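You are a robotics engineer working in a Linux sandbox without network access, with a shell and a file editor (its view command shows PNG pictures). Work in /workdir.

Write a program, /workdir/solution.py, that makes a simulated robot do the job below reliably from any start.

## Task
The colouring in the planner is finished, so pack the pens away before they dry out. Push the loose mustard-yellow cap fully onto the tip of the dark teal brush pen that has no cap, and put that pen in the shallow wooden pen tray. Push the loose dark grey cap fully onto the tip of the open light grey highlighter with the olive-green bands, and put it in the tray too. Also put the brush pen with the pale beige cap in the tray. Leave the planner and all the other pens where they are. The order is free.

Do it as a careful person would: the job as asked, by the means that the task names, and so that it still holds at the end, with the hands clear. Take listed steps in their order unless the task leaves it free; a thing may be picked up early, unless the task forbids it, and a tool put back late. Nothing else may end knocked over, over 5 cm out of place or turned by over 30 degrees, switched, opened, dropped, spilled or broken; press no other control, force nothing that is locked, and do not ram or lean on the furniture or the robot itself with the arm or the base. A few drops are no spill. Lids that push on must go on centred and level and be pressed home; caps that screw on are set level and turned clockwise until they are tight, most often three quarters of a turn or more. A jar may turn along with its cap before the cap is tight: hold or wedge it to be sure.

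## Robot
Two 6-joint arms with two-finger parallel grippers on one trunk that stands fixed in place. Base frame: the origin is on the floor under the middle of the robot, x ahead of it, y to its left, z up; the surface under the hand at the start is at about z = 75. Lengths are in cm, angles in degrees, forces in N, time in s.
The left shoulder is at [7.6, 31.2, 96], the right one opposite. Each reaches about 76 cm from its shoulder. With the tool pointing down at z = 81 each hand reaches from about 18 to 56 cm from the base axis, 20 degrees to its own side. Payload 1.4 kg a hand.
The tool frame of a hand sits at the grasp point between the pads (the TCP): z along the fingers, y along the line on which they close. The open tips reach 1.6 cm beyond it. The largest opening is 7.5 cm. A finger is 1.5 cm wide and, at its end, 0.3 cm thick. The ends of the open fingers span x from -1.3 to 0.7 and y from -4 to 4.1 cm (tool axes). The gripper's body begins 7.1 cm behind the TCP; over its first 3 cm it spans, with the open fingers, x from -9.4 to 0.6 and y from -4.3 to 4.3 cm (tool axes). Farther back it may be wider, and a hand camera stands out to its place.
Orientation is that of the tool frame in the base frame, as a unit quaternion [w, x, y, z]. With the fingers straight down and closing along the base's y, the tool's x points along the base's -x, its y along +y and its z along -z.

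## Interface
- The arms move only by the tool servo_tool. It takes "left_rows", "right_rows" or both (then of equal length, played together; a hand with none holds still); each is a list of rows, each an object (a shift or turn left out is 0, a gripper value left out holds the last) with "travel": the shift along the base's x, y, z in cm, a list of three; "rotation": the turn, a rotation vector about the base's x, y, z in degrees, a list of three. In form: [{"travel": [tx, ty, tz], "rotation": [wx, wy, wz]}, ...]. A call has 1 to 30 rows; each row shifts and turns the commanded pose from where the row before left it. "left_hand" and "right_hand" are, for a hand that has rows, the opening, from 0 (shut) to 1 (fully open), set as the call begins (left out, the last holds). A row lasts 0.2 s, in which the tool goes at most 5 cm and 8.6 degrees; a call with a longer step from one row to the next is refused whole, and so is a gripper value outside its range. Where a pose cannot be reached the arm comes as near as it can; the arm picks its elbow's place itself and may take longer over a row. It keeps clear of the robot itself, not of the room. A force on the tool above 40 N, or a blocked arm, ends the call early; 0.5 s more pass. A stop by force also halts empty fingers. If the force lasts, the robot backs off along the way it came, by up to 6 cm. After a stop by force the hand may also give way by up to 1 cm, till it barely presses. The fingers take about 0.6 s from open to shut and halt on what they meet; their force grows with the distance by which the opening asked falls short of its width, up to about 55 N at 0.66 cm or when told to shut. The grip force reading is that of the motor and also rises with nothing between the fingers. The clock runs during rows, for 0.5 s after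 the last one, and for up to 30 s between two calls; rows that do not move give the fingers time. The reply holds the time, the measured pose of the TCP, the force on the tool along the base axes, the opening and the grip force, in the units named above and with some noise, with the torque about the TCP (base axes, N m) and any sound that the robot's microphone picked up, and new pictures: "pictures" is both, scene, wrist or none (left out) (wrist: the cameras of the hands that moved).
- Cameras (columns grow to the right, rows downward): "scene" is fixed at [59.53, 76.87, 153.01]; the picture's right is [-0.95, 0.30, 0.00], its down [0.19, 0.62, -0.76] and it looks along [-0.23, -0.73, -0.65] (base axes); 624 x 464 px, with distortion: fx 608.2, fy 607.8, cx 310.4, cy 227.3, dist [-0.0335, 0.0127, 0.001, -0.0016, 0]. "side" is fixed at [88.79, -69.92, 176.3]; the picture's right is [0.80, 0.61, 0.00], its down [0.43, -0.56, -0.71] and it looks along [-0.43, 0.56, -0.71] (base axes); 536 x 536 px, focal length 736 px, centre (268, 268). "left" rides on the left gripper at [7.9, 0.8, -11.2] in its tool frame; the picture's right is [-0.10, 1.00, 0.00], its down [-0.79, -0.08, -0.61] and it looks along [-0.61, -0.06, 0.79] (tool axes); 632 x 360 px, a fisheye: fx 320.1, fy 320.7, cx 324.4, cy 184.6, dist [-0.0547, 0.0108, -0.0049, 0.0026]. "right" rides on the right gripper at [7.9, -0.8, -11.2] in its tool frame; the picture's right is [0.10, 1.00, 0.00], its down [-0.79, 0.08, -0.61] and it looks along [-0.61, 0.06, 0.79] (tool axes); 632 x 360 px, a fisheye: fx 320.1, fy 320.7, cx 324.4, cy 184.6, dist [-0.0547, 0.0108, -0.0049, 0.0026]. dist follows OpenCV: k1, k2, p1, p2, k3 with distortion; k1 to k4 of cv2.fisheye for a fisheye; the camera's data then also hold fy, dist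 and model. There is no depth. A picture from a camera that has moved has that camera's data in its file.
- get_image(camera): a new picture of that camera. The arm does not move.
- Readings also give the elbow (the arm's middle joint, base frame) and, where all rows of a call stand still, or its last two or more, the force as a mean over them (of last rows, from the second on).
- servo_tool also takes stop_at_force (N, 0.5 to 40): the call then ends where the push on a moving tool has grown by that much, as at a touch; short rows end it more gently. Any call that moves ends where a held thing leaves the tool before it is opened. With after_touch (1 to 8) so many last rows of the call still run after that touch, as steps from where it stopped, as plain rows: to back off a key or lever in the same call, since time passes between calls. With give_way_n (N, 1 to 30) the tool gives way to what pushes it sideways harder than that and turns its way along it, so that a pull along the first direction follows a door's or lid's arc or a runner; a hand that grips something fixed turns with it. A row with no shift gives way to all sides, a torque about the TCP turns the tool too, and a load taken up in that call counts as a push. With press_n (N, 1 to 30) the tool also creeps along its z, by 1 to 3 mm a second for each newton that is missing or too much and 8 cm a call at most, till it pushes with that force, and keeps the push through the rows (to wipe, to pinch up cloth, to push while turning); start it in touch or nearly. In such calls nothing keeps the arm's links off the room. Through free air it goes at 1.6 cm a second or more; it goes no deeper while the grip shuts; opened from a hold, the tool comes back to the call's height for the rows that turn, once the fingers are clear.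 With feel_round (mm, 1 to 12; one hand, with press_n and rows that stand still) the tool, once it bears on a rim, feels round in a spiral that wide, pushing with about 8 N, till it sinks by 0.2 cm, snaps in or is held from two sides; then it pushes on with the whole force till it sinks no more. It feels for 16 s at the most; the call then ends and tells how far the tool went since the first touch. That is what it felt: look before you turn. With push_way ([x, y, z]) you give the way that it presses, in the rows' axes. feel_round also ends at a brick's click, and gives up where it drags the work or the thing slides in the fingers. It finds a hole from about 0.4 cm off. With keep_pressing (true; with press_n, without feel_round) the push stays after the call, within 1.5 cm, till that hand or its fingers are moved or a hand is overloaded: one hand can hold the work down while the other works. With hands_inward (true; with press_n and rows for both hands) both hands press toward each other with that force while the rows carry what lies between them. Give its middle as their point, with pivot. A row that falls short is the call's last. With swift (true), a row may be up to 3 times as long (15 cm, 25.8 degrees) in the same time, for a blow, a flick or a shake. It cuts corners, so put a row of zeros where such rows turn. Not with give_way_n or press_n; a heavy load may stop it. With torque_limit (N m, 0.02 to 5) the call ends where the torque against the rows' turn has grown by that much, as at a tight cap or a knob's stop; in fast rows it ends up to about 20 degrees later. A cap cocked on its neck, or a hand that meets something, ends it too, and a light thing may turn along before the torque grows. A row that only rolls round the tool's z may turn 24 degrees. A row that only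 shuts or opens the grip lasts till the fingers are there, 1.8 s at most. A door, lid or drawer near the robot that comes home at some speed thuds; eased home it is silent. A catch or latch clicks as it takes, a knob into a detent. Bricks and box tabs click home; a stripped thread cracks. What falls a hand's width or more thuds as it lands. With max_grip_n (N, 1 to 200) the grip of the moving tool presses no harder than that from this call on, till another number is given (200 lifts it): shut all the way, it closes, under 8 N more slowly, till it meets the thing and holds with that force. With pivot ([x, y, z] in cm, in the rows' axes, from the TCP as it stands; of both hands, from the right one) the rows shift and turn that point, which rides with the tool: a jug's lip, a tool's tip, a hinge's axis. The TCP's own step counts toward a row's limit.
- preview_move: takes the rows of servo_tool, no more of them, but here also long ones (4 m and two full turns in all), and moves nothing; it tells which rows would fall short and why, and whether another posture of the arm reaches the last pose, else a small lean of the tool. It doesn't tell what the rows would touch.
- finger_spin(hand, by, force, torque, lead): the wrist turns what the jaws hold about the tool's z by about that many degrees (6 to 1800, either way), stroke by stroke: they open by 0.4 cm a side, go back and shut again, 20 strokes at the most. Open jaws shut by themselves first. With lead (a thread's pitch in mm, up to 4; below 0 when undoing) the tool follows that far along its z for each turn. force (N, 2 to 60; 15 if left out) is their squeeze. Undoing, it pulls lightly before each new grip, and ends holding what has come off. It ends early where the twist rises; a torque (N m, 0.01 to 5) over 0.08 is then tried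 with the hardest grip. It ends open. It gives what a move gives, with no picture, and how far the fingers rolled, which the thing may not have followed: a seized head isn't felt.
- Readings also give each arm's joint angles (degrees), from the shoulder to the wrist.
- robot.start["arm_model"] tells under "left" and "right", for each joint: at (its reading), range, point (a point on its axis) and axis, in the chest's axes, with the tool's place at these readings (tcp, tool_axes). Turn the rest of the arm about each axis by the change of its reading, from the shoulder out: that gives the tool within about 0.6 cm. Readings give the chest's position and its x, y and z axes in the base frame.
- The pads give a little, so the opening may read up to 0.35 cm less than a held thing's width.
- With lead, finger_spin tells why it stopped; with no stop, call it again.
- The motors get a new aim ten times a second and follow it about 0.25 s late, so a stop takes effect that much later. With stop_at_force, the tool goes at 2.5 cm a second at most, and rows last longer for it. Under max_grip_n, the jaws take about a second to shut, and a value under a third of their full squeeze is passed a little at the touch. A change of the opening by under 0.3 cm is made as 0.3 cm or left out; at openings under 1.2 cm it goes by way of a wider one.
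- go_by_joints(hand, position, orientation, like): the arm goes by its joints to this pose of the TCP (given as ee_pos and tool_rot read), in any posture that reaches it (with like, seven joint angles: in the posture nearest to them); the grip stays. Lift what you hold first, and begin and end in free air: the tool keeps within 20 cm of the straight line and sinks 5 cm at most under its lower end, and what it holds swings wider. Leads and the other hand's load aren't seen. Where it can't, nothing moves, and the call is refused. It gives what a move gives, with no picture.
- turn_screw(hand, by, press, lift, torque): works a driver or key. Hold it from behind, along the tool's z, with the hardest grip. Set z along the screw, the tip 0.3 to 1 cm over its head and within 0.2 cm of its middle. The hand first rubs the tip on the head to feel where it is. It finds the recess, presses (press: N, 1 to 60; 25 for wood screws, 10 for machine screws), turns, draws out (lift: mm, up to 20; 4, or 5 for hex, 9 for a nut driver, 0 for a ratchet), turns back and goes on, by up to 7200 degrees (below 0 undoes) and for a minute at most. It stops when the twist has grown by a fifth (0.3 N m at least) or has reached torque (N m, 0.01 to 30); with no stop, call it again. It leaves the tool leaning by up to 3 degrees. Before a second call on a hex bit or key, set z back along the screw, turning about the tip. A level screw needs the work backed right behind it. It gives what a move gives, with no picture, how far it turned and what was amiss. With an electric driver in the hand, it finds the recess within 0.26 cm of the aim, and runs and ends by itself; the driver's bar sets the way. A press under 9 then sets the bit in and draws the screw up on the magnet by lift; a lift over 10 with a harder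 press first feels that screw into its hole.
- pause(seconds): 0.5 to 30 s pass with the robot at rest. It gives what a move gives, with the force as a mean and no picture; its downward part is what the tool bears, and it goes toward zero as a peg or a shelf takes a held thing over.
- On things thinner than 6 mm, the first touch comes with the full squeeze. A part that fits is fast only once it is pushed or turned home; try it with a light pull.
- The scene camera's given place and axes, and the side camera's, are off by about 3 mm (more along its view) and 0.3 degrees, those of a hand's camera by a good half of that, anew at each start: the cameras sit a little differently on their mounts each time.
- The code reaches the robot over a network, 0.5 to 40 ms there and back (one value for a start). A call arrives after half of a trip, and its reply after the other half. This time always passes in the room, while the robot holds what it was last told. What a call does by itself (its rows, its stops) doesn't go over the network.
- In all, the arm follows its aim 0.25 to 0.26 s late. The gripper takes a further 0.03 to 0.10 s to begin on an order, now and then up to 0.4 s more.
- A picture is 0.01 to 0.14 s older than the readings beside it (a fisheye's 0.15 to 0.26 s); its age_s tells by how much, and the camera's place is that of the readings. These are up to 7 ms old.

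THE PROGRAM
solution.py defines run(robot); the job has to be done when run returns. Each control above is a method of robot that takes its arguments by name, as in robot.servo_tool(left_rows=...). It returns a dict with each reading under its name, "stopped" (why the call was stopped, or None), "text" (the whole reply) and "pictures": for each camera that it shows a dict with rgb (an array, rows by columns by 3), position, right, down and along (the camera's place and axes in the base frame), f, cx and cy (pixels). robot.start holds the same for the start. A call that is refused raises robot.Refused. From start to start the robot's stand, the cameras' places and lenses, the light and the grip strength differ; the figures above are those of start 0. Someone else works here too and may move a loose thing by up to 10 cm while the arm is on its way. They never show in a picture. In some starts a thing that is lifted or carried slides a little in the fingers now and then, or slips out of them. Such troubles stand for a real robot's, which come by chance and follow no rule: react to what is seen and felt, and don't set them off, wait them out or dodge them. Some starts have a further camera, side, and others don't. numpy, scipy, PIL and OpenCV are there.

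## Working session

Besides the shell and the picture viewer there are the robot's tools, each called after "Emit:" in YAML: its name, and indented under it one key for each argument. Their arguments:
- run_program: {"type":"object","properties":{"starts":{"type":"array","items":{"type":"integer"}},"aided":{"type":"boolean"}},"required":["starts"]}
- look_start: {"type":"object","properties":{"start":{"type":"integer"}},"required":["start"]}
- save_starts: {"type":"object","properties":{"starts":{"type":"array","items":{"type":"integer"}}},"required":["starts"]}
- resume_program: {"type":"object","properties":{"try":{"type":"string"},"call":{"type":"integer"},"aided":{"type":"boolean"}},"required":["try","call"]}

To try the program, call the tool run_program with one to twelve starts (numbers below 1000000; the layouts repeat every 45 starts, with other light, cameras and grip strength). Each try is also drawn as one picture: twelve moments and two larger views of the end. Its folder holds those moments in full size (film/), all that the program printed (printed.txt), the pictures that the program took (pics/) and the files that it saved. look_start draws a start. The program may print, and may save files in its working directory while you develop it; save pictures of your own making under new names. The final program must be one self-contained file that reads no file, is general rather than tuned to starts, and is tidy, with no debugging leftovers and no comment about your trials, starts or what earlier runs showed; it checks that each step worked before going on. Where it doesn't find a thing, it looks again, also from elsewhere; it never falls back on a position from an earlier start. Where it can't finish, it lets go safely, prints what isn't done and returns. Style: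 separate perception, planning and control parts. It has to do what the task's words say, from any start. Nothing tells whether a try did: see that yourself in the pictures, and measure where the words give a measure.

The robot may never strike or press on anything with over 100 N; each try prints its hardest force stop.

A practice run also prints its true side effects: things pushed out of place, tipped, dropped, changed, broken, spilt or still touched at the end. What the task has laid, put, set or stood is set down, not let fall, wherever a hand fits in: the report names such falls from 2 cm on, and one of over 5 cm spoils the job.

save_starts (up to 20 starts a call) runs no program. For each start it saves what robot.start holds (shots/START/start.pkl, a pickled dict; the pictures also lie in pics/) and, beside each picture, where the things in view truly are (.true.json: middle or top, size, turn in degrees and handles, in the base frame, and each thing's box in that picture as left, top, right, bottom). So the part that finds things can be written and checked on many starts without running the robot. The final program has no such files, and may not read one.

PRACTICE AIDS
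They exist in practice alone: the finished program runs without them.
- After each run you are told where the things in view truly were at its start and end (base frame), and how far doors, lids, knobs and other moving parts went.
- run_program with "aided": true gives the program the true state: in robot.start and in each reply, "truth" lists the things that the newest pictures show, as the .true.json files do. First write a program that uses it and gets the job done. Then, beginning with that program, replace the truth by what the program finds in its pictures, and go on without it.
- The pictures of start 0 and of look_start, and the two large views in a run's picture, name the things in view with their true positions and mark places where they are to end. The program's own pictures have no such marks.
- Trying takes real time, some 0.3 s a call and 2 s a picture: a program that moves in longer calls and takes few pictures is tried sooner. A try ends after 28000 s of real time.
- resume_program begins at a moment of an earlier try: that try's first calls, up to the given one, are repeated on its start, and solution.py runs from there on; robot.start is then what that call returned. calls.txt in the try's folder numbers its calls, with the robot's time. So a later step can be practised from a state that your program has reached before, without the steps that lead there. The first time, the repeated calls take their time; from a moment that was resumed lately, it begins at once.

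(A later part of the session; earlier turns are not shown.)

```bash
cd /workdir; sed -n 1,420p src/c_things.py
```

```text
# ======================================================================
# Perception: pens, caps and the tray
# ======================================================================


def ramp(value, off, on):
    return np.clip((value - off) / (on - off), 0, 1)


def shade(tints, colour):
    """How well tints fit a named colour, from 0 to 1."""
    blue, green, light = np.moveaxis(tints, -1, 0)
    if colour == "warm":
        return ramp(blue, 0.6, 0.38)
    if colour == "wood":
        return ramp(blue, 0.27, 0.19) * ramp(blue, -0.42, -0.28) * ramp(green - 0.25 * blue, -0.14, -0.07) * ramp(light, -1, -0.8)
    if colour == "teal":
        return ramp(blue, 0.4, 0.65) * ramp(green, 0.22, 0.34) * ramp(light, 0.05, -0.12)
    if colour == "light":
        return ramp(blue, 0.4, 0.6) * ramp(green, 0.42, 0.34) * ramp(light, -0.6, -0.35) * ramp(light, 0.42, 0.3)
    if colour == "banded":
        return ramp(blue, 0.7, 0.45) * ramp(green, 0.08, 0.14) * ramp(light, -0.6, -0.35)
    if colour == "dark":
        return ramp(blue - 0.45 * light, 0.4, 0.6) * ramp(green - 0.35 * blue, 0.13, 0.07) * ramp(light, 0.0, -0.2)
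    if colour == "mustard":
        return ramp(blue, -0.1, -0.3)
    return ramp(blue, 0.16, 0.28) * ramp(blue, 0.62, 0.5) * ramp(green, -0.05, 0.02) * ramp(light, -0.75, -0.5)


def blend(views, points):
    """The views' tints at these points, the sharpest views counting most, and whether any view shows them."""
    total, weights = np.zeros(points.shape), np.full(points.shape[:-1], 1e-9)
    for view in views:
        pixels, coarse = view.project(points), view.coarseness(points)
        weight = view.sees(pixels) * (coarse < 0.35) / (coarse + 0.05) ** 4
        total += view.sample(view.tints, pixels) * weight[..., None]
        weights += weight
    return total / weights[..., None], weights > 1e-6


def likeness(rod, tints_at, least=0.0, lenient=False):
    """How well each of an array of places shows the rod's colours, with bare flanks.  `tints_at` gives tints
    and visibility at points.  To be `lenient` is to let parts be hidden, and one of them look wrong."""
    kind, score = rod.kind, np.ones(len(rod.front))
    flanks = [(0.2 * kind.length, 0.9 * kind.length, "warm", side * (kind.radius + 0.6)) for side in (-1, 1)]
    for first, last, colour, offset in [part + (0.0,) for part in kind.colours] + flanks:
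        alive = np.flatnonzero(score > least)
        if not len(alive):
            break
        points = Rod(kind, rod.front[alive], rod.way[alive]).along(np.linspace(first, last, 7))
        across = unit(np.cross(rod.way[alive], UP))[:, None]
        fits = []
        for shift in (-0.42, 0.0, 0.42) if colour == "mustard" else (offset,):
            tints, seen = tints_at(points + shift * across)
            fits.append(np.where(seen, shade(tints, colour), 0.85 * lenient or 0.7 * (colour in ("warm", "wood"))))
        score[alive] *= np.clip(np.max(fits, 0).mean(1) / (0.4 if colour == "banded" else 0.85), 0.45 * lenient, 1)
    return score


def best_apart(rods, scores, least, count=10):
    """The best few of an array of places; at each spot there is at most one either way round."""
    chosen, scores, middles = [], scores.copy(), rods.middle
    while len(chosen) < count and len(scores) and scores.max() > least:
        near, alike = norm(middles - middles[scores.argmax()]) < 2.5, rods.way @ rods.way[scores.argmax()]
        top = near & (alike > 0.8) & (scores > 0.9 * scores.max())
        chosen.append(Rod(rods.kind, rods.front[top].mean(0), unit(rods.way[top].mean(0))))
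        scores[near & (alike > -0.8)] = 0
    return chosen


def upright_likeness(rod, views):
    """How well each of an array of places shows a standing cap, with bare table on both its sides."""
    total, weights = np.zeros(len(rod.front)), np.full(len(rod.front), 1e-9)
    points = rod.along(np.linspace(0.5, rod.kind.length - 0.1, 5))
    for view in views if len(points) else ():
        across = unit(np.cross(points - view.eye, UP)) * (rod.kind.radius + 0.75)
        pixels = view.project(np.stack([points, points + across, points - across]))
        tints = view.sample(view.tints, pixels)
        weight = view.sees(pixels).all((0, 2)) / (view.coarseness(rod.front) + 0.05) ** 2
        total += weight * shade(tints[0], rod.kind.colours[0][2]).mean(1) * shade(tints[1:], "wood").mean(2).prod(0)
        weights += weight
    return total / weights


SCAN_STEP = 0.025


def scan(view, kind, centres, ways, reach):
    """The steps from wood toward the kind's colour along lines through the centres; NaN where the view shows none."""
    offsets = np.arange(-reach - 0.4, reach + 0.41, SCAN_STEP)
    pixels = view.project(centres[:, None] + offsets[:, None] * ways[:, None])
    blur = np.clip(0.6 / np.median(norm(np.diff(pixels, axis=1))), 2.0, 5.0)
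    blue = view.sample(view.tints, pixels) @ [1.0, 0.0, -kind.darkness]
    steps = 3.5 * blur * ndimage.gaussian_filter1d(blue, blur, axis=1, order=1)
    return offsets, np.where(ndimage.minimum_filter1d(view.sees(pixels), 9, axis=1), steps, np.nan)


def centre_of_step(offsets, steps, near):
    weights = np.maximum(np.nan_to_num(steps), 0) ** 2 * (np.abs(offsets - near[:, None]) < 0.17) + 1e-12
    return (weights * offsets).sum(1) / weights.sum(1)


def outline_cues(rod, view, reach, free):
    """Where the view shows the rod's middle line: (place on the rod, normal, offset along it) for each
    station at which both edges show, and at how many they should; yellow on wood need not show well."""
    back, radius, sign = rod.kind.stations
    centres = rod.at(back)
    normals = unit(np.cross(centres - view.eye, rod.way))
    offsets, lead = scan(view, rod.kind, centres - radius[:, None] * normals, normals, reach)
    _, trail = scan(view, rod.kind, centres + radius[:, None] * normals, normals, reach)
    lead, trail = lead * sign[:, None], -trail * sign[:, None]
    shown = ~np.isnan(lead + trail)[:, len(offsets) // 2] & (angle_between(centres - view.eye, rod.way) % 168 > 12)
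    shown &= (free[0] < back) & (back < free[1])
    both = np.nan_to_num(np.minimum(ndimage.maximum_filter1d(np.nan_to_num(lead), 5, axis=1),
                                    ndimage.maximum_filter1d(np.nan_to_num(trail), 5, axis=1)))
    both *= np.abs(offsets) <= reach
    near = offsets[both.argmax(1)]
    found = (centre_of_step(offsets, lead, near) + centre_of_step(offsets, trail, near)) / 2
    good = shown & (both.max(1) > 0.16)
    return back[good], normals[good], found[good], shown @ np.where(good | (sign > 0), 1.0, 0.4)


def step_cues(rod, view, reach):
    """Where the view shows the rod's ends and colour borders, in the form that outline_cues gives."""
    back, radius, sign, end = np.array(rod.kind.steps, float).T
    sight = unit(rod.at(back) - view.eye)
    sideways = unit(np.cross(sight, rod.way))
    facing = unit(np.cross(sideways, rod.way))
    facing *= -np.sign(dot(facing, sight))[:, None]
    face_shows = (end > 0) & ((sight @ rod.way < 0) == (back < 1))
    points = rod.at(back) + facing * np.where(face_shows, -radius, radius)[:, None]
    normals = unit(rod.way - sight * (sight @ rod.way)[:, None])
    slant = normals @ rod.way
    steps = 0
    for share in (-0.35, 0.0, 0.35):
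        offsets, line = scan(view, rod.kind, points + share * radius[:, None] * sideways, normals, reach)
        steps = steps - line * sign[:, None] / 3
    shifts = offsets[np.abs(offsets) <= reach]
    together = sum(np.interp(shifts * k, offsets, np.clip(np.nan_to_num(line), -0.3, 0.8)) for k, line in zip(slant, steps))
    near = shifts[np.argmax(together - 0.1 * (shifts / reach) ** 2)] * slant
    found = centre_of_step(offsets, steps, near)
    strength = np.array([np.interp(at, offsets, line) for at, line in zip(found, steps)])
    good = np.nan_to_num(strength) > 0.2
    return back[good], normals[good], found[good]


@dataclass
class Fit:
    """A rod as the views show it: the share of its visible outline that was found, that outline's length
    in each view, and the number of ends and borders that fix it lengthwise."""

    rod: Rod
    support: float
    lengths: np.ndarray
    anchors: int

    @property
    def good(self):
        return self.support > 0.5 and self.lengths.sum() > 0.5 and self.anchors > 0


def fit_rod(rod, views, pivot, across, spread, reach=(0.8, 1.3), free=(-1, np.inf)):
    """Refine a rod's place.  `spread` is the doubt about the given one at `pivot` (back from the front):
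    lengthwise, along `across` and square to both in cm, then of its direction those two ways in degrees.
    `reach` is how far to seek sideways and lengthwise, `free` the stretch of its outline that nothing covers."""
    across = unit(across - rod.way * (across @ rod.way))
    frame = np.array([rod.way, across, np.cross(rod.way, across)])
    spread = np.r_[spread[:3], np.radians(spread[3:])]
    origin, state = rod.at(pivot), np.zeros(5)
    for sideways, lengthwise in (reach, (0.6 * reach[0], reach[1]), (0.25, 0.4), (0.2, 0.25)):
        cues, shown = [], 0
        for number, view in enumerate(views):
            *line, count = outline_cues(rod, view, sideways, free)
            shown += count
            steps = step_cues(rod, view, lengthwise) if reach[1] else ()
            for found, mark, error in ((line, number, 2.0), (steps, -1, 1.0)):
                error *= 0.012 + 0.2 * norm(origin - view.eye) / view.lens[0, 0]
                cues += [(back, *normal, offset, error, mark) for back, normal, offset in zip(*found)]
        if not cues:
            return Fit(rod, 0.0, np.zeros(len(views)), 0)
        cues = np.array(cues)
        normals, (offsets, errors, marks) = cues[:, 1:4] @ frame.T, cues[:, 4:].T
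        slope = np.c_[normals, normals[:, 1:] * (pivot - cues[:, :1])]
        wanted = offsets + slope @ state
        for tolerance in sideways * np.array([2, 1, 0.5, 0.25, 0.2]):
            trust = 1 / errors**2 / (1 + ((wanted - slope @ state) / max(tolerance, 0.07)) ** 2) ** 2
            state = np.linalg.solve((slope.T * trust) @ slope + np.diag(spread**-2), (slope.T * trust) @ wanted)
        way = unit(np.r_[1, state[3:]] @ frame)
        rod = Rod(rod.kind, origin + state[:3] @ frame + pivot * way, way)
    agree = np.abs(wanted - slope @ state) < np.where(marks < 0, 0.25, 0.08 + errors)
    lengths = 0.2 * np.array([(agree & (marks == number)).sum() for number in range(len(views))])
    return Fit(rod, min((agree & (marks >= 0)).sum() / max(shown, 1), 1.0), lengths, int((agree & (marks < 0)).sum()))


def fit_resting(rod, views, level=True):
    """Refine a rod at rest.  Unless it is known to be `level`, its height and slope are found too."""
    if rod.standing:
        fit = fit_rod(rod, views, 0.0, direction(0), (0.02, 1, 1, 0.1, 0.1))
        fit.rod = Rod(rod.kind, fit.rod.front, DOWN)
        return fit
    height, slope = (0.002, 0.01) if level else (0.7, 4)
    return fit_rod(rod, views, rod.kind.length / 2, np.cross(rod.way, UP), (1.5, 1, height, 8, slope))


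def fit_held(held, view):
    """Refine a rod that the pads hold by their own hand's view, which tells how far it has slid along itself."""
    fits = []
    for slide in (0.0, -0.7, 0.7, -1.4, 1.4):
        rod = Rod(held.kind, held.at(slide), held.way).carried(view.tcp, view.tool)
        fit = fit_rod(rod, [view], held.pad_place + slide, view.tool[:, 1], (0.5, 0.1, 0.002, 1.0, 0.01), (0.5, 0.45))
        fits.append((fit.good * (8 * fit.support + 0.7 * fit.lengths[0] + 0.3 * fit.anchors - 0.2 * abs(slide)), fit))
    return max(fits, key=lambda entry: entry[0])[1]


def fit_facing(held, own, other, covered):
    """Refine a rod that the pads hold by both hands' views; its front is `covered` this far.  It is taken
    to have swung between the pads only if the other hand's view shows that beyond doubt."""
    rod, free = held.carried(own.tcp, own.tool), (covered, held.pad_place - 0.85)
    steady, swung = (fit_rod(rod, [own, other], 1.0, own.tool[:, 1], (0.002, 1.5, 1.5, 3.0, swing), (1.2, 0), free)
                     for swing in (0.3, 12.0))
    return swung if swung.lengths[1] > 1.3 and angle_between(swung.rod.way, steady.rod.way) > 4.5 else steady


def is_bare(view, place):
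    """Whether the view shows nothing but wood where a rod is to lie."""
    points = place.spine(15)[:, None] + np.array([-0.5, 0.0, 0.5])[:, None] * unit(np.cross(place.way, UP))
    tints, seen = blend([view], points)
    return ((shade(tints, "warm") < 0.5) & seen).sum() < 4


def find_rim(views, guess, reach, swing):
    """The tray near a guess, by the light stripe of its rim, and how plainly its second faintest side shows."""
    step, best = 0.1, (-np.inf, guess, 0.0)
    half = np.round((Tray.INNER + Tray.WALL / 2) / step).astype(int)
    span = int(reach / step)
    along, across = np.meshgrid(*[np.arange(-n - span - 8, n + span + 9) * step for n in half], indexing="ij")
    for heading in guess.heading + swing:
        frame = Tray(guess.middle, heading)
        points = frame.point(along, across, Tray.RIM_Z)
        ridges, weights = np.zeros((2,) + along.shape), np.zeros(along.shape)
        for view in views:
            pixels = view.project(points)
            tints = view.sample(view.tints, pixels)
            light = tints[..., 2]
            weight = ndimage.minimum_filter(view.sees(pixels), 11) / (view.coarseness(points) + 0.1) ** 2
            for axis in (0, 1):
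                top, side = ndimage.uniform_filter1d(light, 4, axis, origin=0), ndimage.uniform_filter1d(light, 3, axis)
                top = (top + np.roll(top, -1, axis)) / 2
                rises = np.clip([top - np.roll(side, shift, axis) for shift in (-4, 4)], -0.2, 0.35)
                ridges[axis] += weight * rises.mean(0) * shade(tints, "warm")
            weights += weight
        sums, counts = [], []
        for axis in (0, 1):
            for store, raster in ((sums, ridges[axis] / (weights + 1e-9)), (counts, (weights > 0) * 1.0)):
                line = ndimage.uniform_filter1d(raster, 2 * half[1 - axis] - 9, 1 - axis)
                for sign in (-1, 1):
                    i, j = half + 8 + sign * half * np.eye(2, dtype=int)[axis]
                    store.append(line[i:i + 2 * span + 1, j:j + 2 * span + 1])
        score = np.sum(sums, 0)
        cell = np.unravel_index(score.argmax(), score.shape)
        if score[cell] > best[0]:
            plain = np.sort([s[cell] / max(c[cell], 0.15) for s, c in zip(sums, counts)])[1]
            best = score[cell], Tray(frame.point(*((np.array(cell) - span) * step), 0)[:2], heading), plain
    return best[1:]


def taper_misfit(rod, views):
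    """By how much an open pen's thickness, as the views show it, differs from its kind's where that tapers."""
    back, radius, _ = rod.kind.stations
    centres, total, weights = rod.at(back), np.full(len(back), 1e-9), np.full(len(back), 1e-9)
    for view in views:
        across = np.cross(unit(centres - view.eye), rod.way)
        pixels = view.project(centres[:, None] + np.linspace(-0.8, 0.8, 17)[:, None] * unit(across)[:, None])
        weight = view.sees(pixels).all(1) * norm(across) ** 2 * (20 / norm(centres - view.eye)) ** 4
        total += weight * np.clip(view.sample(view.tints, pixels)[..., 0], 0, 1).sum(1)
        weights += weight
    girth, full = total / weights, radius == rod.kind.radius
    return np.abs(girth / np.median(girth[full]) * rod.kind.radius - radius)[~full].mean()


def ring_gleam(rod, views):
    """How much plainer a cap's shiny ring shows at its own place than as far from the other end."""
    back = rod.kind.ring + np.array([-0.65, -0.45, -0.15, 0.0, 0.15])
    centres, total, weights = rod.at([back, rod.kind.length - back]), 0.0, 1e-9
    for view in views:
        pixels = view.project(centres + rod.kind.radius * unit(np.cross(rod.way, np.cross(view.eye - centres, rod.way))))
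        gleam = view.sample(view.tints, pixels) @ [-1, 0, 1]
        weight = view.sees(pixels).all() / view.coarseness(rod.middle) ** 3
        total += weight * ([1, -1] @ (gleam[:, 2:].mean(1) - gleam[:, :2].mean(1)))
        weights += weight
    return total / weights


SURE = 0.25


def recognise(rod, views):
    """A resting rod refined by the views, and how surely they show it there, from 0 to 1.
    One view is taken for a close look at a known thing: it need not show all of it, and tells nothing of its height."""
    close = len(views) == 1
    fit = fit_resting(rod, views, close)
    rod, sureness = fit.rod, fit.good * fit.support
    if rod.standing:
        return rod, sureness * upright_likeness(rod.as_array, views)[0]
    if rod.kind.ring:
        sureness *= ramp(ring_gleam(rod, views), -0.1, 0.05)
    if rod.kind is BRUSH_PEN and not close:
        sureness *= ramp(taper_misfit(rod, views), 0.08, 0.025)
    return rod, sureness * likeness(rod.as_array, lambda points: blend(views, points), lenient=close)[0]


class TableMap:
    """What a set of views shows at the height of a lying pen."""

    HEIGHT = TABLE_Z + 0.6

    def __init__(self, views):
        self.views, self.plan = views, Plan(0.2)
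        self.tints, self.seen = blend(views, self.plan.points(self.HEIGHT))
        wood = ndimage.binary_opening((shade(self.tints, "wood") > 0.5) & self.seen, np.ones((5, 5)))
        patches, _ = ndimage.label(wood)
        self.bare = wood & (np.bincount(patches.ravel())[patches] * self.plan.step**2 > 40)
        near_wood = ndimage.distance_transform_edt(~self.bare) * self.plan.step < 1.6
        self.on_table = near_wood & (self.plan.xy[..., 0] > PLATFORM[1, 0])

    def tints_at(self, points):
        return self.plan.lookup(self.tints, points), self.plan.lookup(self.seen, points)

    def shows(self, rod):
        """Whether the views are sharp enough at a rod's place to tell if it is there."""
        points = rod.spine()
        return np.any([view.sees(view.project(points)) & (view.coarseness(points) < 0.16) for view in self.views], 0).all()

    def lying(self, kind, allowed):
        """Rough places at which a thing of this kind may lie."""
        first, last, colour = kind.colours[0]
        seeds = self.plan.points(self.HEIGHT)[(shade(self.tints, colour) > 0.6) & self.seen & allowed]
        seeds = seeds[::len(seeds) // 6000 + 1]
        ways = direction(np.arange(0, 360, 2 if kind.length > 10 else 6))
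        fronts = seeds[:, None] + ways * (first + last) / 2
        rods = Rod(kind, fronts.reshape(-1, 3), np.tile(ways, (len(seeds), 1)))
        likely = shade(self.tints_at(rods.at(first))[0], colour) * shade(self.tints_at(rods.at(last))[0], colour) > 0.1
        rods = Rod(kind, rods.front[likely], rods.way[likely])
        return best_apart(rods, likeness(rods, self.tints_at, 0.2), 0.2)

    def standing(self, kind, allowed):
        """Rough places at which a cap of this kind may stand on its mouth."""
        tops = self.plan.points(TABLE_Z + kind.length - 0.2)
        tints, seen = blend(self.views, tops)
        fronts = tops[(shade(tints, kind.colours[0][2]) > 0.4) & seen & allowed] - (kind.length - 0.2) * UP
        rods = Rod(kind, fronts, np.tile(DOWN, (len(fronts), 1)))
        return best_apart(rods, upright_likeness(rods, self.views), 0.2)

    def find(self, kind, tray):
        """The likeliest thing of this kind outside the tray's own row of pens, and how surely it is one."""
        allowed = self.on_table & ~tray.taken(self.plan.xy)
        guesses = self.lying(kind, allowed) + (self.standing(kind, allowed) if kind is GREY_CAP else [])
        found = [recognise(guess, self.views) for guess in guesses]
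        return max(found, key=lambda entry: entry[1], default=(None, 0.0))

    def find_tray(self):
        """The tray, found from the row of teal pens in it, or None."""
        teal = shade(self.tints, "teal") * self.seen
        cell = np.unravel_index(ndimage.gaussian_filter(teal, 4 / self.plan.step).argmax(), teal.shape)
        row = np.r_[self.plan.xy[cell], Tray.RIM_Z]
        gx, gy = np.gradient(ndimage.gaussian_filter(teal, 1)) * (norm(self.plan.xy - row[:2]) < 6)
        heading = np.degrees(np.arctan2(-2 * (gx * gy).sum(), (gy**2 - gx**2).sum())) / 2
        views = sorted(self.views, key=lambda view: view.coarseness(row) + 1 - view.sees(view.project(row)))[:4]
        tray, _ = find_rim(views, Tray(row[:2], heading), 8.0, np.arange(-3, 3.1, 1.5))
        tray, plain = find_rim(views, tray, 0.6, np.arange(-1.5, 1.6, 0.5))
        if plain < 0.06:
            return None
        if tray.local(row)[1] < 0:
            tray.heading += 180
        across = np.arange(-Tray.INNER[1], Tray.INNER[1], 0.1)
        points = tray.point(np.linspace(-6, 2, 17)[:, None], across, Tray.FLOOR_Z + 0.5)
        pens = shade(blend(views, points)[0], "teal").mean(0) > 0.5
        tray.edge = across[pens.argmax()] - 0.1
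        return tray


class Scene:
    """What is known of the table: the tray, the job's things that are at rest, and the room among the others."""

    def __init__(self):
        self.tray, self.tray_views, self.rods, self.plan = None, [], {}, Plan(0.2)
        self.bare = np.zeros(self.plan.shape, bool)
        self.spacing = np.zeros(self.plan.shape)

    def update(self, table, kinds):
        """Take in a new map, and seek the things of these kinds in it."""
        tray = table.find_tray()
        if tray is not None:
            self.move_tray(tray)
            self.tray_views = table.views
        if self.tray is None:
            return
        found = []
        for kind in kinds:
            again = recognise(self.rods[kind], table.views) if kind in self.rods else (None, 0.0)
            found.append(again if again[1] > SURE else table.find(kind, self.tray))
        self.rods = {kind: rod for kind, rod in self.rods.items() if not table.shows(rod)}
        for rod, sureness in sorted(found, key=lambda entry: -entry[1]):
            if sureness > SURE and all(other.distance(rod.middle) > 0 for other in self.rods.values() if other.kind is not rod.kind):
                self.rods[rod.kind] = self.settled(rod, table.views)
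        points = self.plan.points(TABLE_Z)
        self.bare = np.where(table.seen, table.bare, self.bare) | (self.tray.inside(points) > -1.2)
        for rod in self.rods.values():
            self.bare |= rod.distance(points) < (3.0 if rod.standing else 0.85)
        self.spacing = ndimage.distance_transform_edt(self.bare) * self.plan.step

    def settled(self, rod, views):
        """The rod refitted as lying level, unless something props it up."""
        height = self.floor(rod.middle) + rod.kind.radius
        if rod.standing or rod.middle[2] > height + 0.75 or abs(rod.way[2]) > 0.04 + 0.25 / rod.kind.length:
            return rod
        return fit_resting(Rod(rod.kind, np.r_[rod.front[:2], height], unit(rod.way * [1, 1, 0])), views).rod
```

```bash
cd /workdir; sed -n 420,470p src/c_things.py; cat src/d_planning.py
```

```text
    def move_tray(self, tray):
        """Note where the tray now is; what lay in it has gone along."""
        if self.tray is not None:
            tray.edge = self.tray.edge
            for kind, rod in self.rods.items():
                if self.tray.inside(rod.middle) > 0:
                    self.rods[kind] = rod.in_hand(*self.tray.frame).carried(*tray.frame)
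        self.tray = tray

    def tray_stays(self, view):
        """Whether a view shows the tray's own row of pens where the last survey did, if it shows the row at all."""
        along, across = grid(np.arange(-11, 11.1, 0.3), np.arange(self.tray.edge - 0.3, Tray.INNER[1] + 1.5, 0.3))
        points = self.tray.point(along, across, Tray.FLOOR_Z + 0.7)
        before, known = blend(self.tray_views, points)
        shifts = np.transpose(grid(*[np.arange(-3, 3.1, 0.3)] * 2, [0]))
        now, seen = blend([view], points + shifts[:, None])
        seen = (seen & known)[..., None]
        before, now = (seen * (tints - (seen * tints).sum(1, keepdims=True) / (seen.sum(1, keepdims=True) + 1e-9))
                       for tints in (before, now))
        match = (before * now).sum((1, 2)) / np.sqrt((before**2).sum((1, 2)) * (now**2).sum((1, 2)) + 1e-9)
        match[seen.mean((1, 2)) < 0.15] = 0
        return not match.any() or match[norm(shifts) < 1].max() > max(0.45, match.max() - 0.08)

    def floor(self, points):
        return np.where(self.tray.inside(points) > 0, Tray.FLOOR_Z, TABLE_Z)

    def room(self, points, ignoring=None):
        """The level distance from each point to the nearest thing, wall or edge."""
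        inside = self.tray.inside(points)
        within = np.minimum(inside, self.tray.edge - self.tray.local(points)[..., 1])
        room = np.where(inside > 0, within, np.minimum(self.plan.lookup(self.spacing, points), -inside - Tray.WALL))
        for kind, rod in self.rods.items():
            if kind is not ignoring:
                room = np.minimum(room, rod.distance(points))
        return room

    def packed(self, kind):
        rod = self.rods.get(kind)
        return rod is not None and self.tray.inside(rod.spine()).min() > -1.2 and rod.spine()[:, 2].max() < Tray.RIM_Z


# ======================================================================
# Planning
# ======================================================================

HOVER = 4.3
CLEAR_Z = TABLE_Z + 4.4
TIP_X, TIP_Z = 0.72, 1.57
PICK_ROLLS = np.array([-10.0, 0.0, 10.0])
PUT_ROLLS = np.array([-15.0, -8.0, 0.0, 8.0, 15.0])
REGRIP_COST = 4.0


def holding_pose(held, rod, roll):
    """The TCP and tool axes that bring a rod in the hand to this place, with the hand rolled about it."""
    fingers = unit(UP - held.way * held.way[2])
    tool = hand_axes(rod.way, roll) @ np.array([held.way, np.cross(fingers, held.way), fingers])
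    return rod.front - tool @ held.front, tool


def to_base(tcp, tool, points):
    return tcp[..., None, :] + points @ np.swapaxes(tool, -1, -2)


def fingertips(tcp, tool, opening):
    return to_base(tcp, tool, np.transpose(grid([-TIP_X, TIP_X], np.array([-1, 1]) * (opening / 2 + 0.15), [TIP_Z])))


def lowest(tcp, tool, held, opening):
    """The height of the lowest point of a hand and its load."""
    low = (to_base(tcp, tool, HAND_BALLS[:, :3])[..., 2] - HAND_BALLS[:, 3]).min(-1)
    low = np.minimum(low, fingertips(tcp, tool, opening)[..., 2].min(-1))
    return low if held is None else np.minimum(low, held.carried(tcp, tool).spine(2)[..., 2].min(-1) - held.kind.radius)


def figure(kin, q, held):
    """Centres and radii of balls round an arm and its load."""
    if held is None:
        return kin.body(q), BODY_RADII
    return np.concatenate([kin.body(q), held.carried(*kin.pose(q)).spine(9)], -2), np.r_[BODY_RADII, np.full(9, 0.8)]


def gap_between(centres, radii, others, other_radii):
    gaps = norm(centres[..., :, None, :] - others[..., None, :, :]) - radii[:, None] - other_radii
    return gaps.min((-1, -2))


def gap_to_room(scene, centres, radii, ignoring=None):
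    """How far balls stay from the robot's platform and from caps that stand upright."""
    gaps = norm(np.maximum(np.maximum(PLATFORM[0] - centres, centres - PLATFORM[1]), 0))
    for rod in scene.rods.values():
        if rod.standing and rod.kind is not ignoring:
            gaps = np.minimum(gaps, norm(centres - rod.at(rod.kind.length - 0.5)) - 1.2)
    return (gaps - radii).min(-1)


def penalty(value, least, weight):
    """A cost that rises as a margin shrinks, and is endless below the least one allowed."""
    return np.where(value > least, weight / np.maximum(value, least), np.inf)


def posture_cost(scene, kin, tcp, tool, ignoring):
    """How near each pose comes to the arm's limits and to the room; endless if it cannot be taken."""
    margin = np.minimum(kin.margin(kin.joints(tcp, tool)), kin.margin(kin.joints(tcp + HOVER * UP, tool)))
    cost, fine = np.full(margin.shape, np.inf), margin > 3
    centres, radii = to_base(tcp[fine], tool[fine], HAND_BALLS[:, :3]), HAND_BALLS[:, 3].copy()
    radii[:FINGER_BALLS] += 0.7
    above = (centres[..., 2] - radii)[..., FINGER_BALLS:].min(-1) - Tray.RIM_Z
    beside = np.minimum(*[gap_to_room(scene, centres + lift * UP, radii, ignoring) for lift in (0, HOVER)])
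    cost[fine] = penalty(margin[fine] - 2, 1, 8) + penalty(np.minimum(above, beside), 0.6, 1)
    return cost


def reach(scene, kin, held, places, rolls):
    """For a rod in the hand and each of an array of resting places: the cost, and the hand's best roll."""
    if places.standing:
        rolls = np.arange(-180.0, 180, 10)
    tcp, tool = holding_pose(held, Rod(held.kind, places.front[:, None], places.way[:, None]), rolls)
    cost = posture_cost(scene, kin, tcp, tool, held.kind) + (0 if places.standing else (rolls / 15) ** 2)
    room = np.maximum(scene.room(places.at(held.pad_place), held.kind), 0.2)
    return cost.min(1) + 1 / room + 10 * np.maximum(1.3 - room, 0), rolls[cost.argmin(1)]


def resting_pose(scene, held, place, roll):
    """The pose of a hand whose load is at a resting place, with the fingertips not below the floor."""
    tcp, tool = holding_pose(held, place, roll)
    tips = fingertips(tcp, tool, 2 * held.kind.radius)[:, 2].min()
    return tcp + max(scene.floor(place.middle) - tips, 0) * UP, tool


def resting_places(scene, kind, middles, ways):
    """Places for a lying rod, and the least room along each."""
    middles = middles * [1, 1, 0] + (scene.floor(middles) + kind.radius)[:, None] * UP
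    places = Rod(kind, middles + ways * kind.length / 2, ways)
    return places, scene.room(places.spine(int(kind.length) + 1), kind).min(1)


def staging_places(scene, rod, upright):
    """Free places at which to put a thing down for another grip, and a cost for each."""
    kind = rod.kind
    x, y, heading = grid(np.arange(20, 52, 2), np.arange(-38, 39, 2), [0] if upright else np.arange(0, 360, 20))
    if upright:
        places = Rod(kind, np.c_[x, y, np.full(len(x), TABLE_Z)], np.tile(DOWN, (len(x), 1)))
        room = np.where(scene.tray.inside(places.front) < 0, scene.room(places.front, kind) - 1.5, 0)
    else:
        places, room = resting_places(scene, kind, np.c_[x, y, 0 * x], direction(heading))
    cost = penalty(np.minimum(room, 4), 1.7, 4) + 0.02 * norm(places.middle - rod.middle) + 3 * upright
    free = np.isfinite(cost)
    return places.pick(free), cost[free]


def tray_places(scene, kind):
    """Free places for a pen in the tray, and a cost for each that spreads three pens evenly."""
    tray, wall = scene.tray, -Tray.INNER[1]
    slots = wall + (tray.edge - wall) * np.array([0.22, 0.5, 0.78])
    slack = np.clip(Tray.INNER[0] - kind.length / 2 - 1.5, 0, 2)
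    along, across, sense = grid(np.unique([-slack, 0, slack]), np.linspace(slots[0] - 0.7, slots[2] + 0.7, 21), [-1, 1])
    places, _ = resting_places(scene, kind, tray.point(along, across, 0), sense[:, None] * tray.axes[0])
    room = scene.room(places.along(np.linspace(2.5, kind.length - 2.5, 7)), kind).min(1)
    return places, penalty(room, 0.9, 1) + 3 * np.abs(across[:, None] - slots).min(1) + 0.1 * np.abs(along)


def dipped(place, end, shift):
    """A pen over its place, shifted toward its front (end 1) or its rear (-1), with that end dipped to the floor."""
    half, way = place.kind.length / 2, unit(place.way - 0.085 * end * UP)
    middle = place.middle + end * shift * place.way + (half * abs(way[2]) + 0.15) * UP
    return Rod(place.kind, middle + half * way, way)


@dataclass
class Hold:
    """A way to take a thing: the arm, the thing's place in the hand, and a cost for the hand's lean."""

    arm: object
    held: Rod
    cost: float


def holds_for(arms, kind, upright):
    """The holds worth trying."""
    for arm in arms:
        if upright:
            for lean in (50, 60):
                way = direction(0, lean)
                yield Hold(arm, Rod(kind, 0.8 * UP + (kind.length - 0.55) * way, way), (lean - 50) / 20)
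            continue
        backs = {kind.grip, kind.length / 2} | ({0.7 * kind.length} if kind.length > 10 else set())
        for back, sense, lean in zip(*grid(sorted(backs), [1, -1], [-33, -24, -12, 0, 12])):
            way = direction(0, lean)
            depth = TIP_Z + (TIP_X * abs(way[2]) - kind.radius) / way[0]
            yield Hold(arm, Rod(kind, depth * UP + back * sense * way, sense * way), (lean / 30) ** 2)


def capping_cost(held, pair):
    """How well a hold suits pushing the cap on: the front must be free, and on the camera's side of the hand."""
    back = held.pad_place
    least, most = (pair.depth + 0.85, held.kind.grip + 1.2) if held.kind is pair.pen else (1.9, held.kind.length)
    fits = held.kind in (pair.pen, pair.cap) and held.way[0] > 0 and held.way[2] > -0.45 and least < back < most
    return 2 * abs(back - held.kind.grip) if fits else np.inf


@dataclass
class Step:
    """The next hold for a thing.  With `places` it is to be put down again; `onward` is the cost from each."""

    cost: float
    hold: Hold
    places: Rod = None
    onward: np.ndarray = None


class Routes:
    """What it costs to take a resting thing with each hold, where it is and at each place where it could be put."""

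    def __init__(self, scene, arms, rod, scatter):
        self.scene, self.holds = scene, list(holds_for(arms, rod.kind, rod.standing))
        self.places, self.place_cost = staging_places(scene, rod, rod.standing)
        self.now = scatter(self.costs(rod.as_array)[:, 0] + [hold.cost for hold in self.holds])
        self.staged = None

    def costs(self, places):
        return np.array([reach(self.scene, hold.arm.kin, hold.held, places, PICK_ROLLS)[0] for hold in self.holds])

    def best(self, wish):
        """The first step of the cheapest route to a hold, each of which `wish` gives a cost."""
        goal = value = np.array([wish(hold) for hold in self.holds])
        onward = None
        if (self.now + goal).min() > REGRIP_COST + 2 and len(self.place_cost):
            if self.staged is None:
                self.staged = self.costs(self.places)
            leaning = np.array([hold.cost for hold in self.holds])
            for _ in range(2):
                onward = (self.staged + (value + leaning)[:, None]).min(0) + self.place_cost + REGRIP_COST
                value = np.minimum(goal, (self.staged + onward).min(1))
        best = (self.now + value).argmin()
        staging = (self.places, onward) if value[best] < goal[best] else ()
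        return Step(self.now[best] + value[best], self.holds[best], *staging)


MEETING_ROLLS = np.arange(-70.0, 71, 10)
PUSH = 18.0
MOST_LAG = 9.4  # the servo takes an arm for blocked whose TCP is much farther behind its aim
STAND_OFF = 2.5


@dataclass
class Meeting:
    """Where pen and cap are brought together: the pen's tip, its direction, and the rolls of both hands.
    The pen's hand has role 0, the cap's has role 1."""

    tip: np.ndarray
    way: np.ndarray
    rolls: tuple

    def push(self, role):
        return self.way * (1 - 2 * role)

    def pose(self, held, role, gap=0.0):
        """A hand's pose with its load's front this far short of the meeting point."""
        return holding_pose(held, Rod(held.kind, self.tip - gap * self.push(role), self.push(role)), self.rolls[role])


def pushing_cost(scene, arm, meeting, role, gap):
    """The cost of each of an array of meetings for one arm: its limits, the strain of the push,
    the height, and whether its camera sees the meeting against bare wood."""
    kin, (tcp, tool) = arm.kin, meeting.pose(arm.held, role, gap)
    q = kin.joints(tcp, tool)
    cost = np.full(q.shape[:-1], np.inf)
    fine = kin.margin(q) > 6
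    tcp, tool, q = tcp[fine], tool[fine], q[fine]
    way, tip = (np.broadcast_to(v, fine.shape + (3,))[fine] for v in (meeting.push(role), meeting.tip))
    aim = q + kin.strain(q, PUSH * way, tip)
    aimed = kin.pose(aim)
    eye = to_base(tcp + gap * way, tool, np.array([[7.9, 0, -11.2]]))
    rays = tip[:, None] + np.array([-4.0, -2, 0, 2, 4])[:, None] * way[:, None] - eye
    behind = eye + rays * (TABLE_Z - eye[..., 2:]) / np.minimum(rays[..., 2:], -1e-3)
    ends = tcp, tcp - (STAND_OFF + 1 - gap) * role * way
    cost[fine] = (np.maximum(*[posture_cost(scene, kin, end, tool, None) for end in ends])
                  + penalty(kin.margin(aim), 3, 6) + penalty(MOST_LAG - norm(aimed[0] - tcp), 0.1, 2)
                  + penalty(gap_to_room(scene, to_base(*aimed, HAND_BALLS[:, :3]), HAND_BALLS[:, 3]), 1.2, 2)
                  + penalty(np.minimum(*[lowest(end, tool, arm.held, 3.0) for end in ends]) - Tray.RIM_Z, 1.0, 1)
                  + (np.abs(aim - q).max(-1) / 16) ** 4 + np.clip(1.5 - scene.room(behind), 0, 1.5).sum(-1))
    return cost


def plan_meeting(scene, arms, pair, scatter):
    """The best meeting for the pen's arm and the cap's arm, or None."""
    x, y, z, heading, rise = grid(np.arange(22, 47, 3), np.arange(-30, 31, 3), TABLE_Z + np.array([4.6, 7]),
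                                  np.arange(0, 360, 15), [-15, 0, 15])
    free = ~scene.tray.taken(np.c_[x, y, z])
    tips, ways, gaps = np.c_[x, y, z][free], direction(heading, rise)[free], (0.0, -pair.depth)
    place_cost = scatter(0.3 * (tips[:, 2] - TABLE_Z) + np.maximum(2.5 - scene.room(tips), 0))
    everywhere = Meeting(tips[:, None], ways[:, None], (MEETING_ROLLS,) * 2)
    costs = [pushing_cost(scene, arm, everywhere, role, gaps[role]) for role, arm in enumerate(arms)]

    sample = Meeting(np.zeros(3), direction(0), (MEETING_ROLLS[:, None], MEETING_ROLLS[None]))
    hands = [to_base(*sample.pose(arm.held, role, gaps[role]), HAND_BALLS[:, :3]) for role, arm in enumerate(arms)]
    apart = np.abs(MEETING_ROLLS[:, None] + MEETING_ROLLS)
    together = penalty(gap_between(hands[0], HAND_BALLS[:, 3], hands[1], HAND_BALLS[:, 3]), 0.3, 1)
    together += np.where(apart >= 50, ((apart - 90) / 25) ** 2, np.inf)

    usable = np.flatnonzero(np.isfinite(costs[0].min(1) + costs[1].min(1)))
    total = (costs[0] + place_cost[:, None])[usable, :, None] + costs[1][usable, None] + together
    ranked = np.argsort(total, axis=None)[:min(3000, np.isfinite(total).sum())]
    meetings = (Meeting(tips[usable[place]], ways[usable[place]], (MEETING_ROLLS[first], MEETING_ROLLS[second]))
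                for place, first, second in zip(*np.unravel_index(ranked, total.shape)))
    meetings = itertools.islice((meeting for meeting in meetings if arms_stay_apart(arms, meeting, gaps)), 60)
    return next((meeting for meeting in meetings if arms_get_there(scene, arms, meeting)), None)


def arms_stay_apart(arms, meeting, gaps):
    """Whether the arms keep clear of each other at a meeting, and so do the poses that they aim for in the push."""
    bodies = []
    for role, arm in enumerate(arms):
        q = arm.kin.joints(*meeting.pose(arm.held, role, gaps[role]))
        strain = arm.kin.strain(q, PUSH * meeting.push(role), meeting.tip)
        bodies.append(arm.kin.body(q + np.array([0, 0.65, 1.0])[:, None] * strain)[:, FINGER_BALLS:])
    radii = BODY_RADII[FINGER_BALLS:]
    return (gap_between(bodies[0], radii, bodies[1], radii) > [1.0, 0.6, 0.2]).all()


def arms_get_there(scene, arms, meeting):
    """Whether there is a way to a meeting for the pen's arm, and then one for the cap's."""
    arms = [copy.copy(arm) for arm in arms]
    for role, arm in enumerate(arms):
        goal = arm.kin.joints(*meeting.pose(arm.held, role, role * STAND_OFF))
        if plan_path(scene, arm, arms[1 - role], goal) is None:
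            return False
        arm.q = goal
    return True


def waiting_pose(arm):
    """A pose at the arm's own side, out of the other's way; a load stays low over the table."""
    tcp, tool = np.array([31.0, 42.0 * arm.sign, TABLE_Z + 18]), hand_axes(direction(180 + 10 * arm.sign))
    if arm.held:
        tcp[2] += CLEAR_Z - lowest(tcp, tool, arm.held, arm.opening)
    return tcp, tool


DETOURS = sorted(np.transpose(grid([0, 3, 6, 10, -4], [0, 2.5, 6, 11], [0, 6, 12])), key=lambda d: np.abs(d) @ [1, 2, 1])


def plan_path(scene, arm, other, goal):
    """Joint angles that lead an arm to `goal` above the things on the table, or None.  The joints turn evenly,
    on a detour outward, upward or to the arm's own side where something is in the way; only near its ends
    may the path be as tight as they are."""
    kin = arm.kin
    length = max(np.abs(goal - arm.q).max() / 6, norm(kin.pose(goal)[0] - arm.pose[0]) / 2.5)
    share = np.linspace(0, 1, int(length) + 3)[:, None]
    plain, tool = kin.pose(arm.q + share * (goal - arm.q))
    ways = np.stack(np.broadcast_arrays(unit((plain - kin.foot) * [1, 1, 0]), UP, [0, arm.sign, 0]), -1)
    obstacle = figure(other.kin, other.q, other.held)
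    if gap_between(*figure(kin, goal, arm.held), *obstacle) < 0.3:
        return None
    for detour in DETOURS:
        tcp = plain + np.sin(np.pi * share) * (ways @ detour)
        tcp[:, 2] += np.maximum(CLEAR_Z - lowest(tcp, tool, arm.held, arm.opening), 0)
        path = kin.joints(tcp, tool)
        balls = figure(kin, path, arm.held)
        slack = np.array([gap_to_room(scene, *balls) - 1.2, gap_between(*balls, *obstacle) - 2.5, kin.margin(path) / 3 - 1])
        near_ends = [slack[:, [end]] - 0.15 + 0.25 * norm(tcp - tcp[end]) for end in (0, -1)]
        if (slack >= np.minimum(np.minimum(*near_ends), 0)).all():
            return np.vstack([path, goal])
    return None
```

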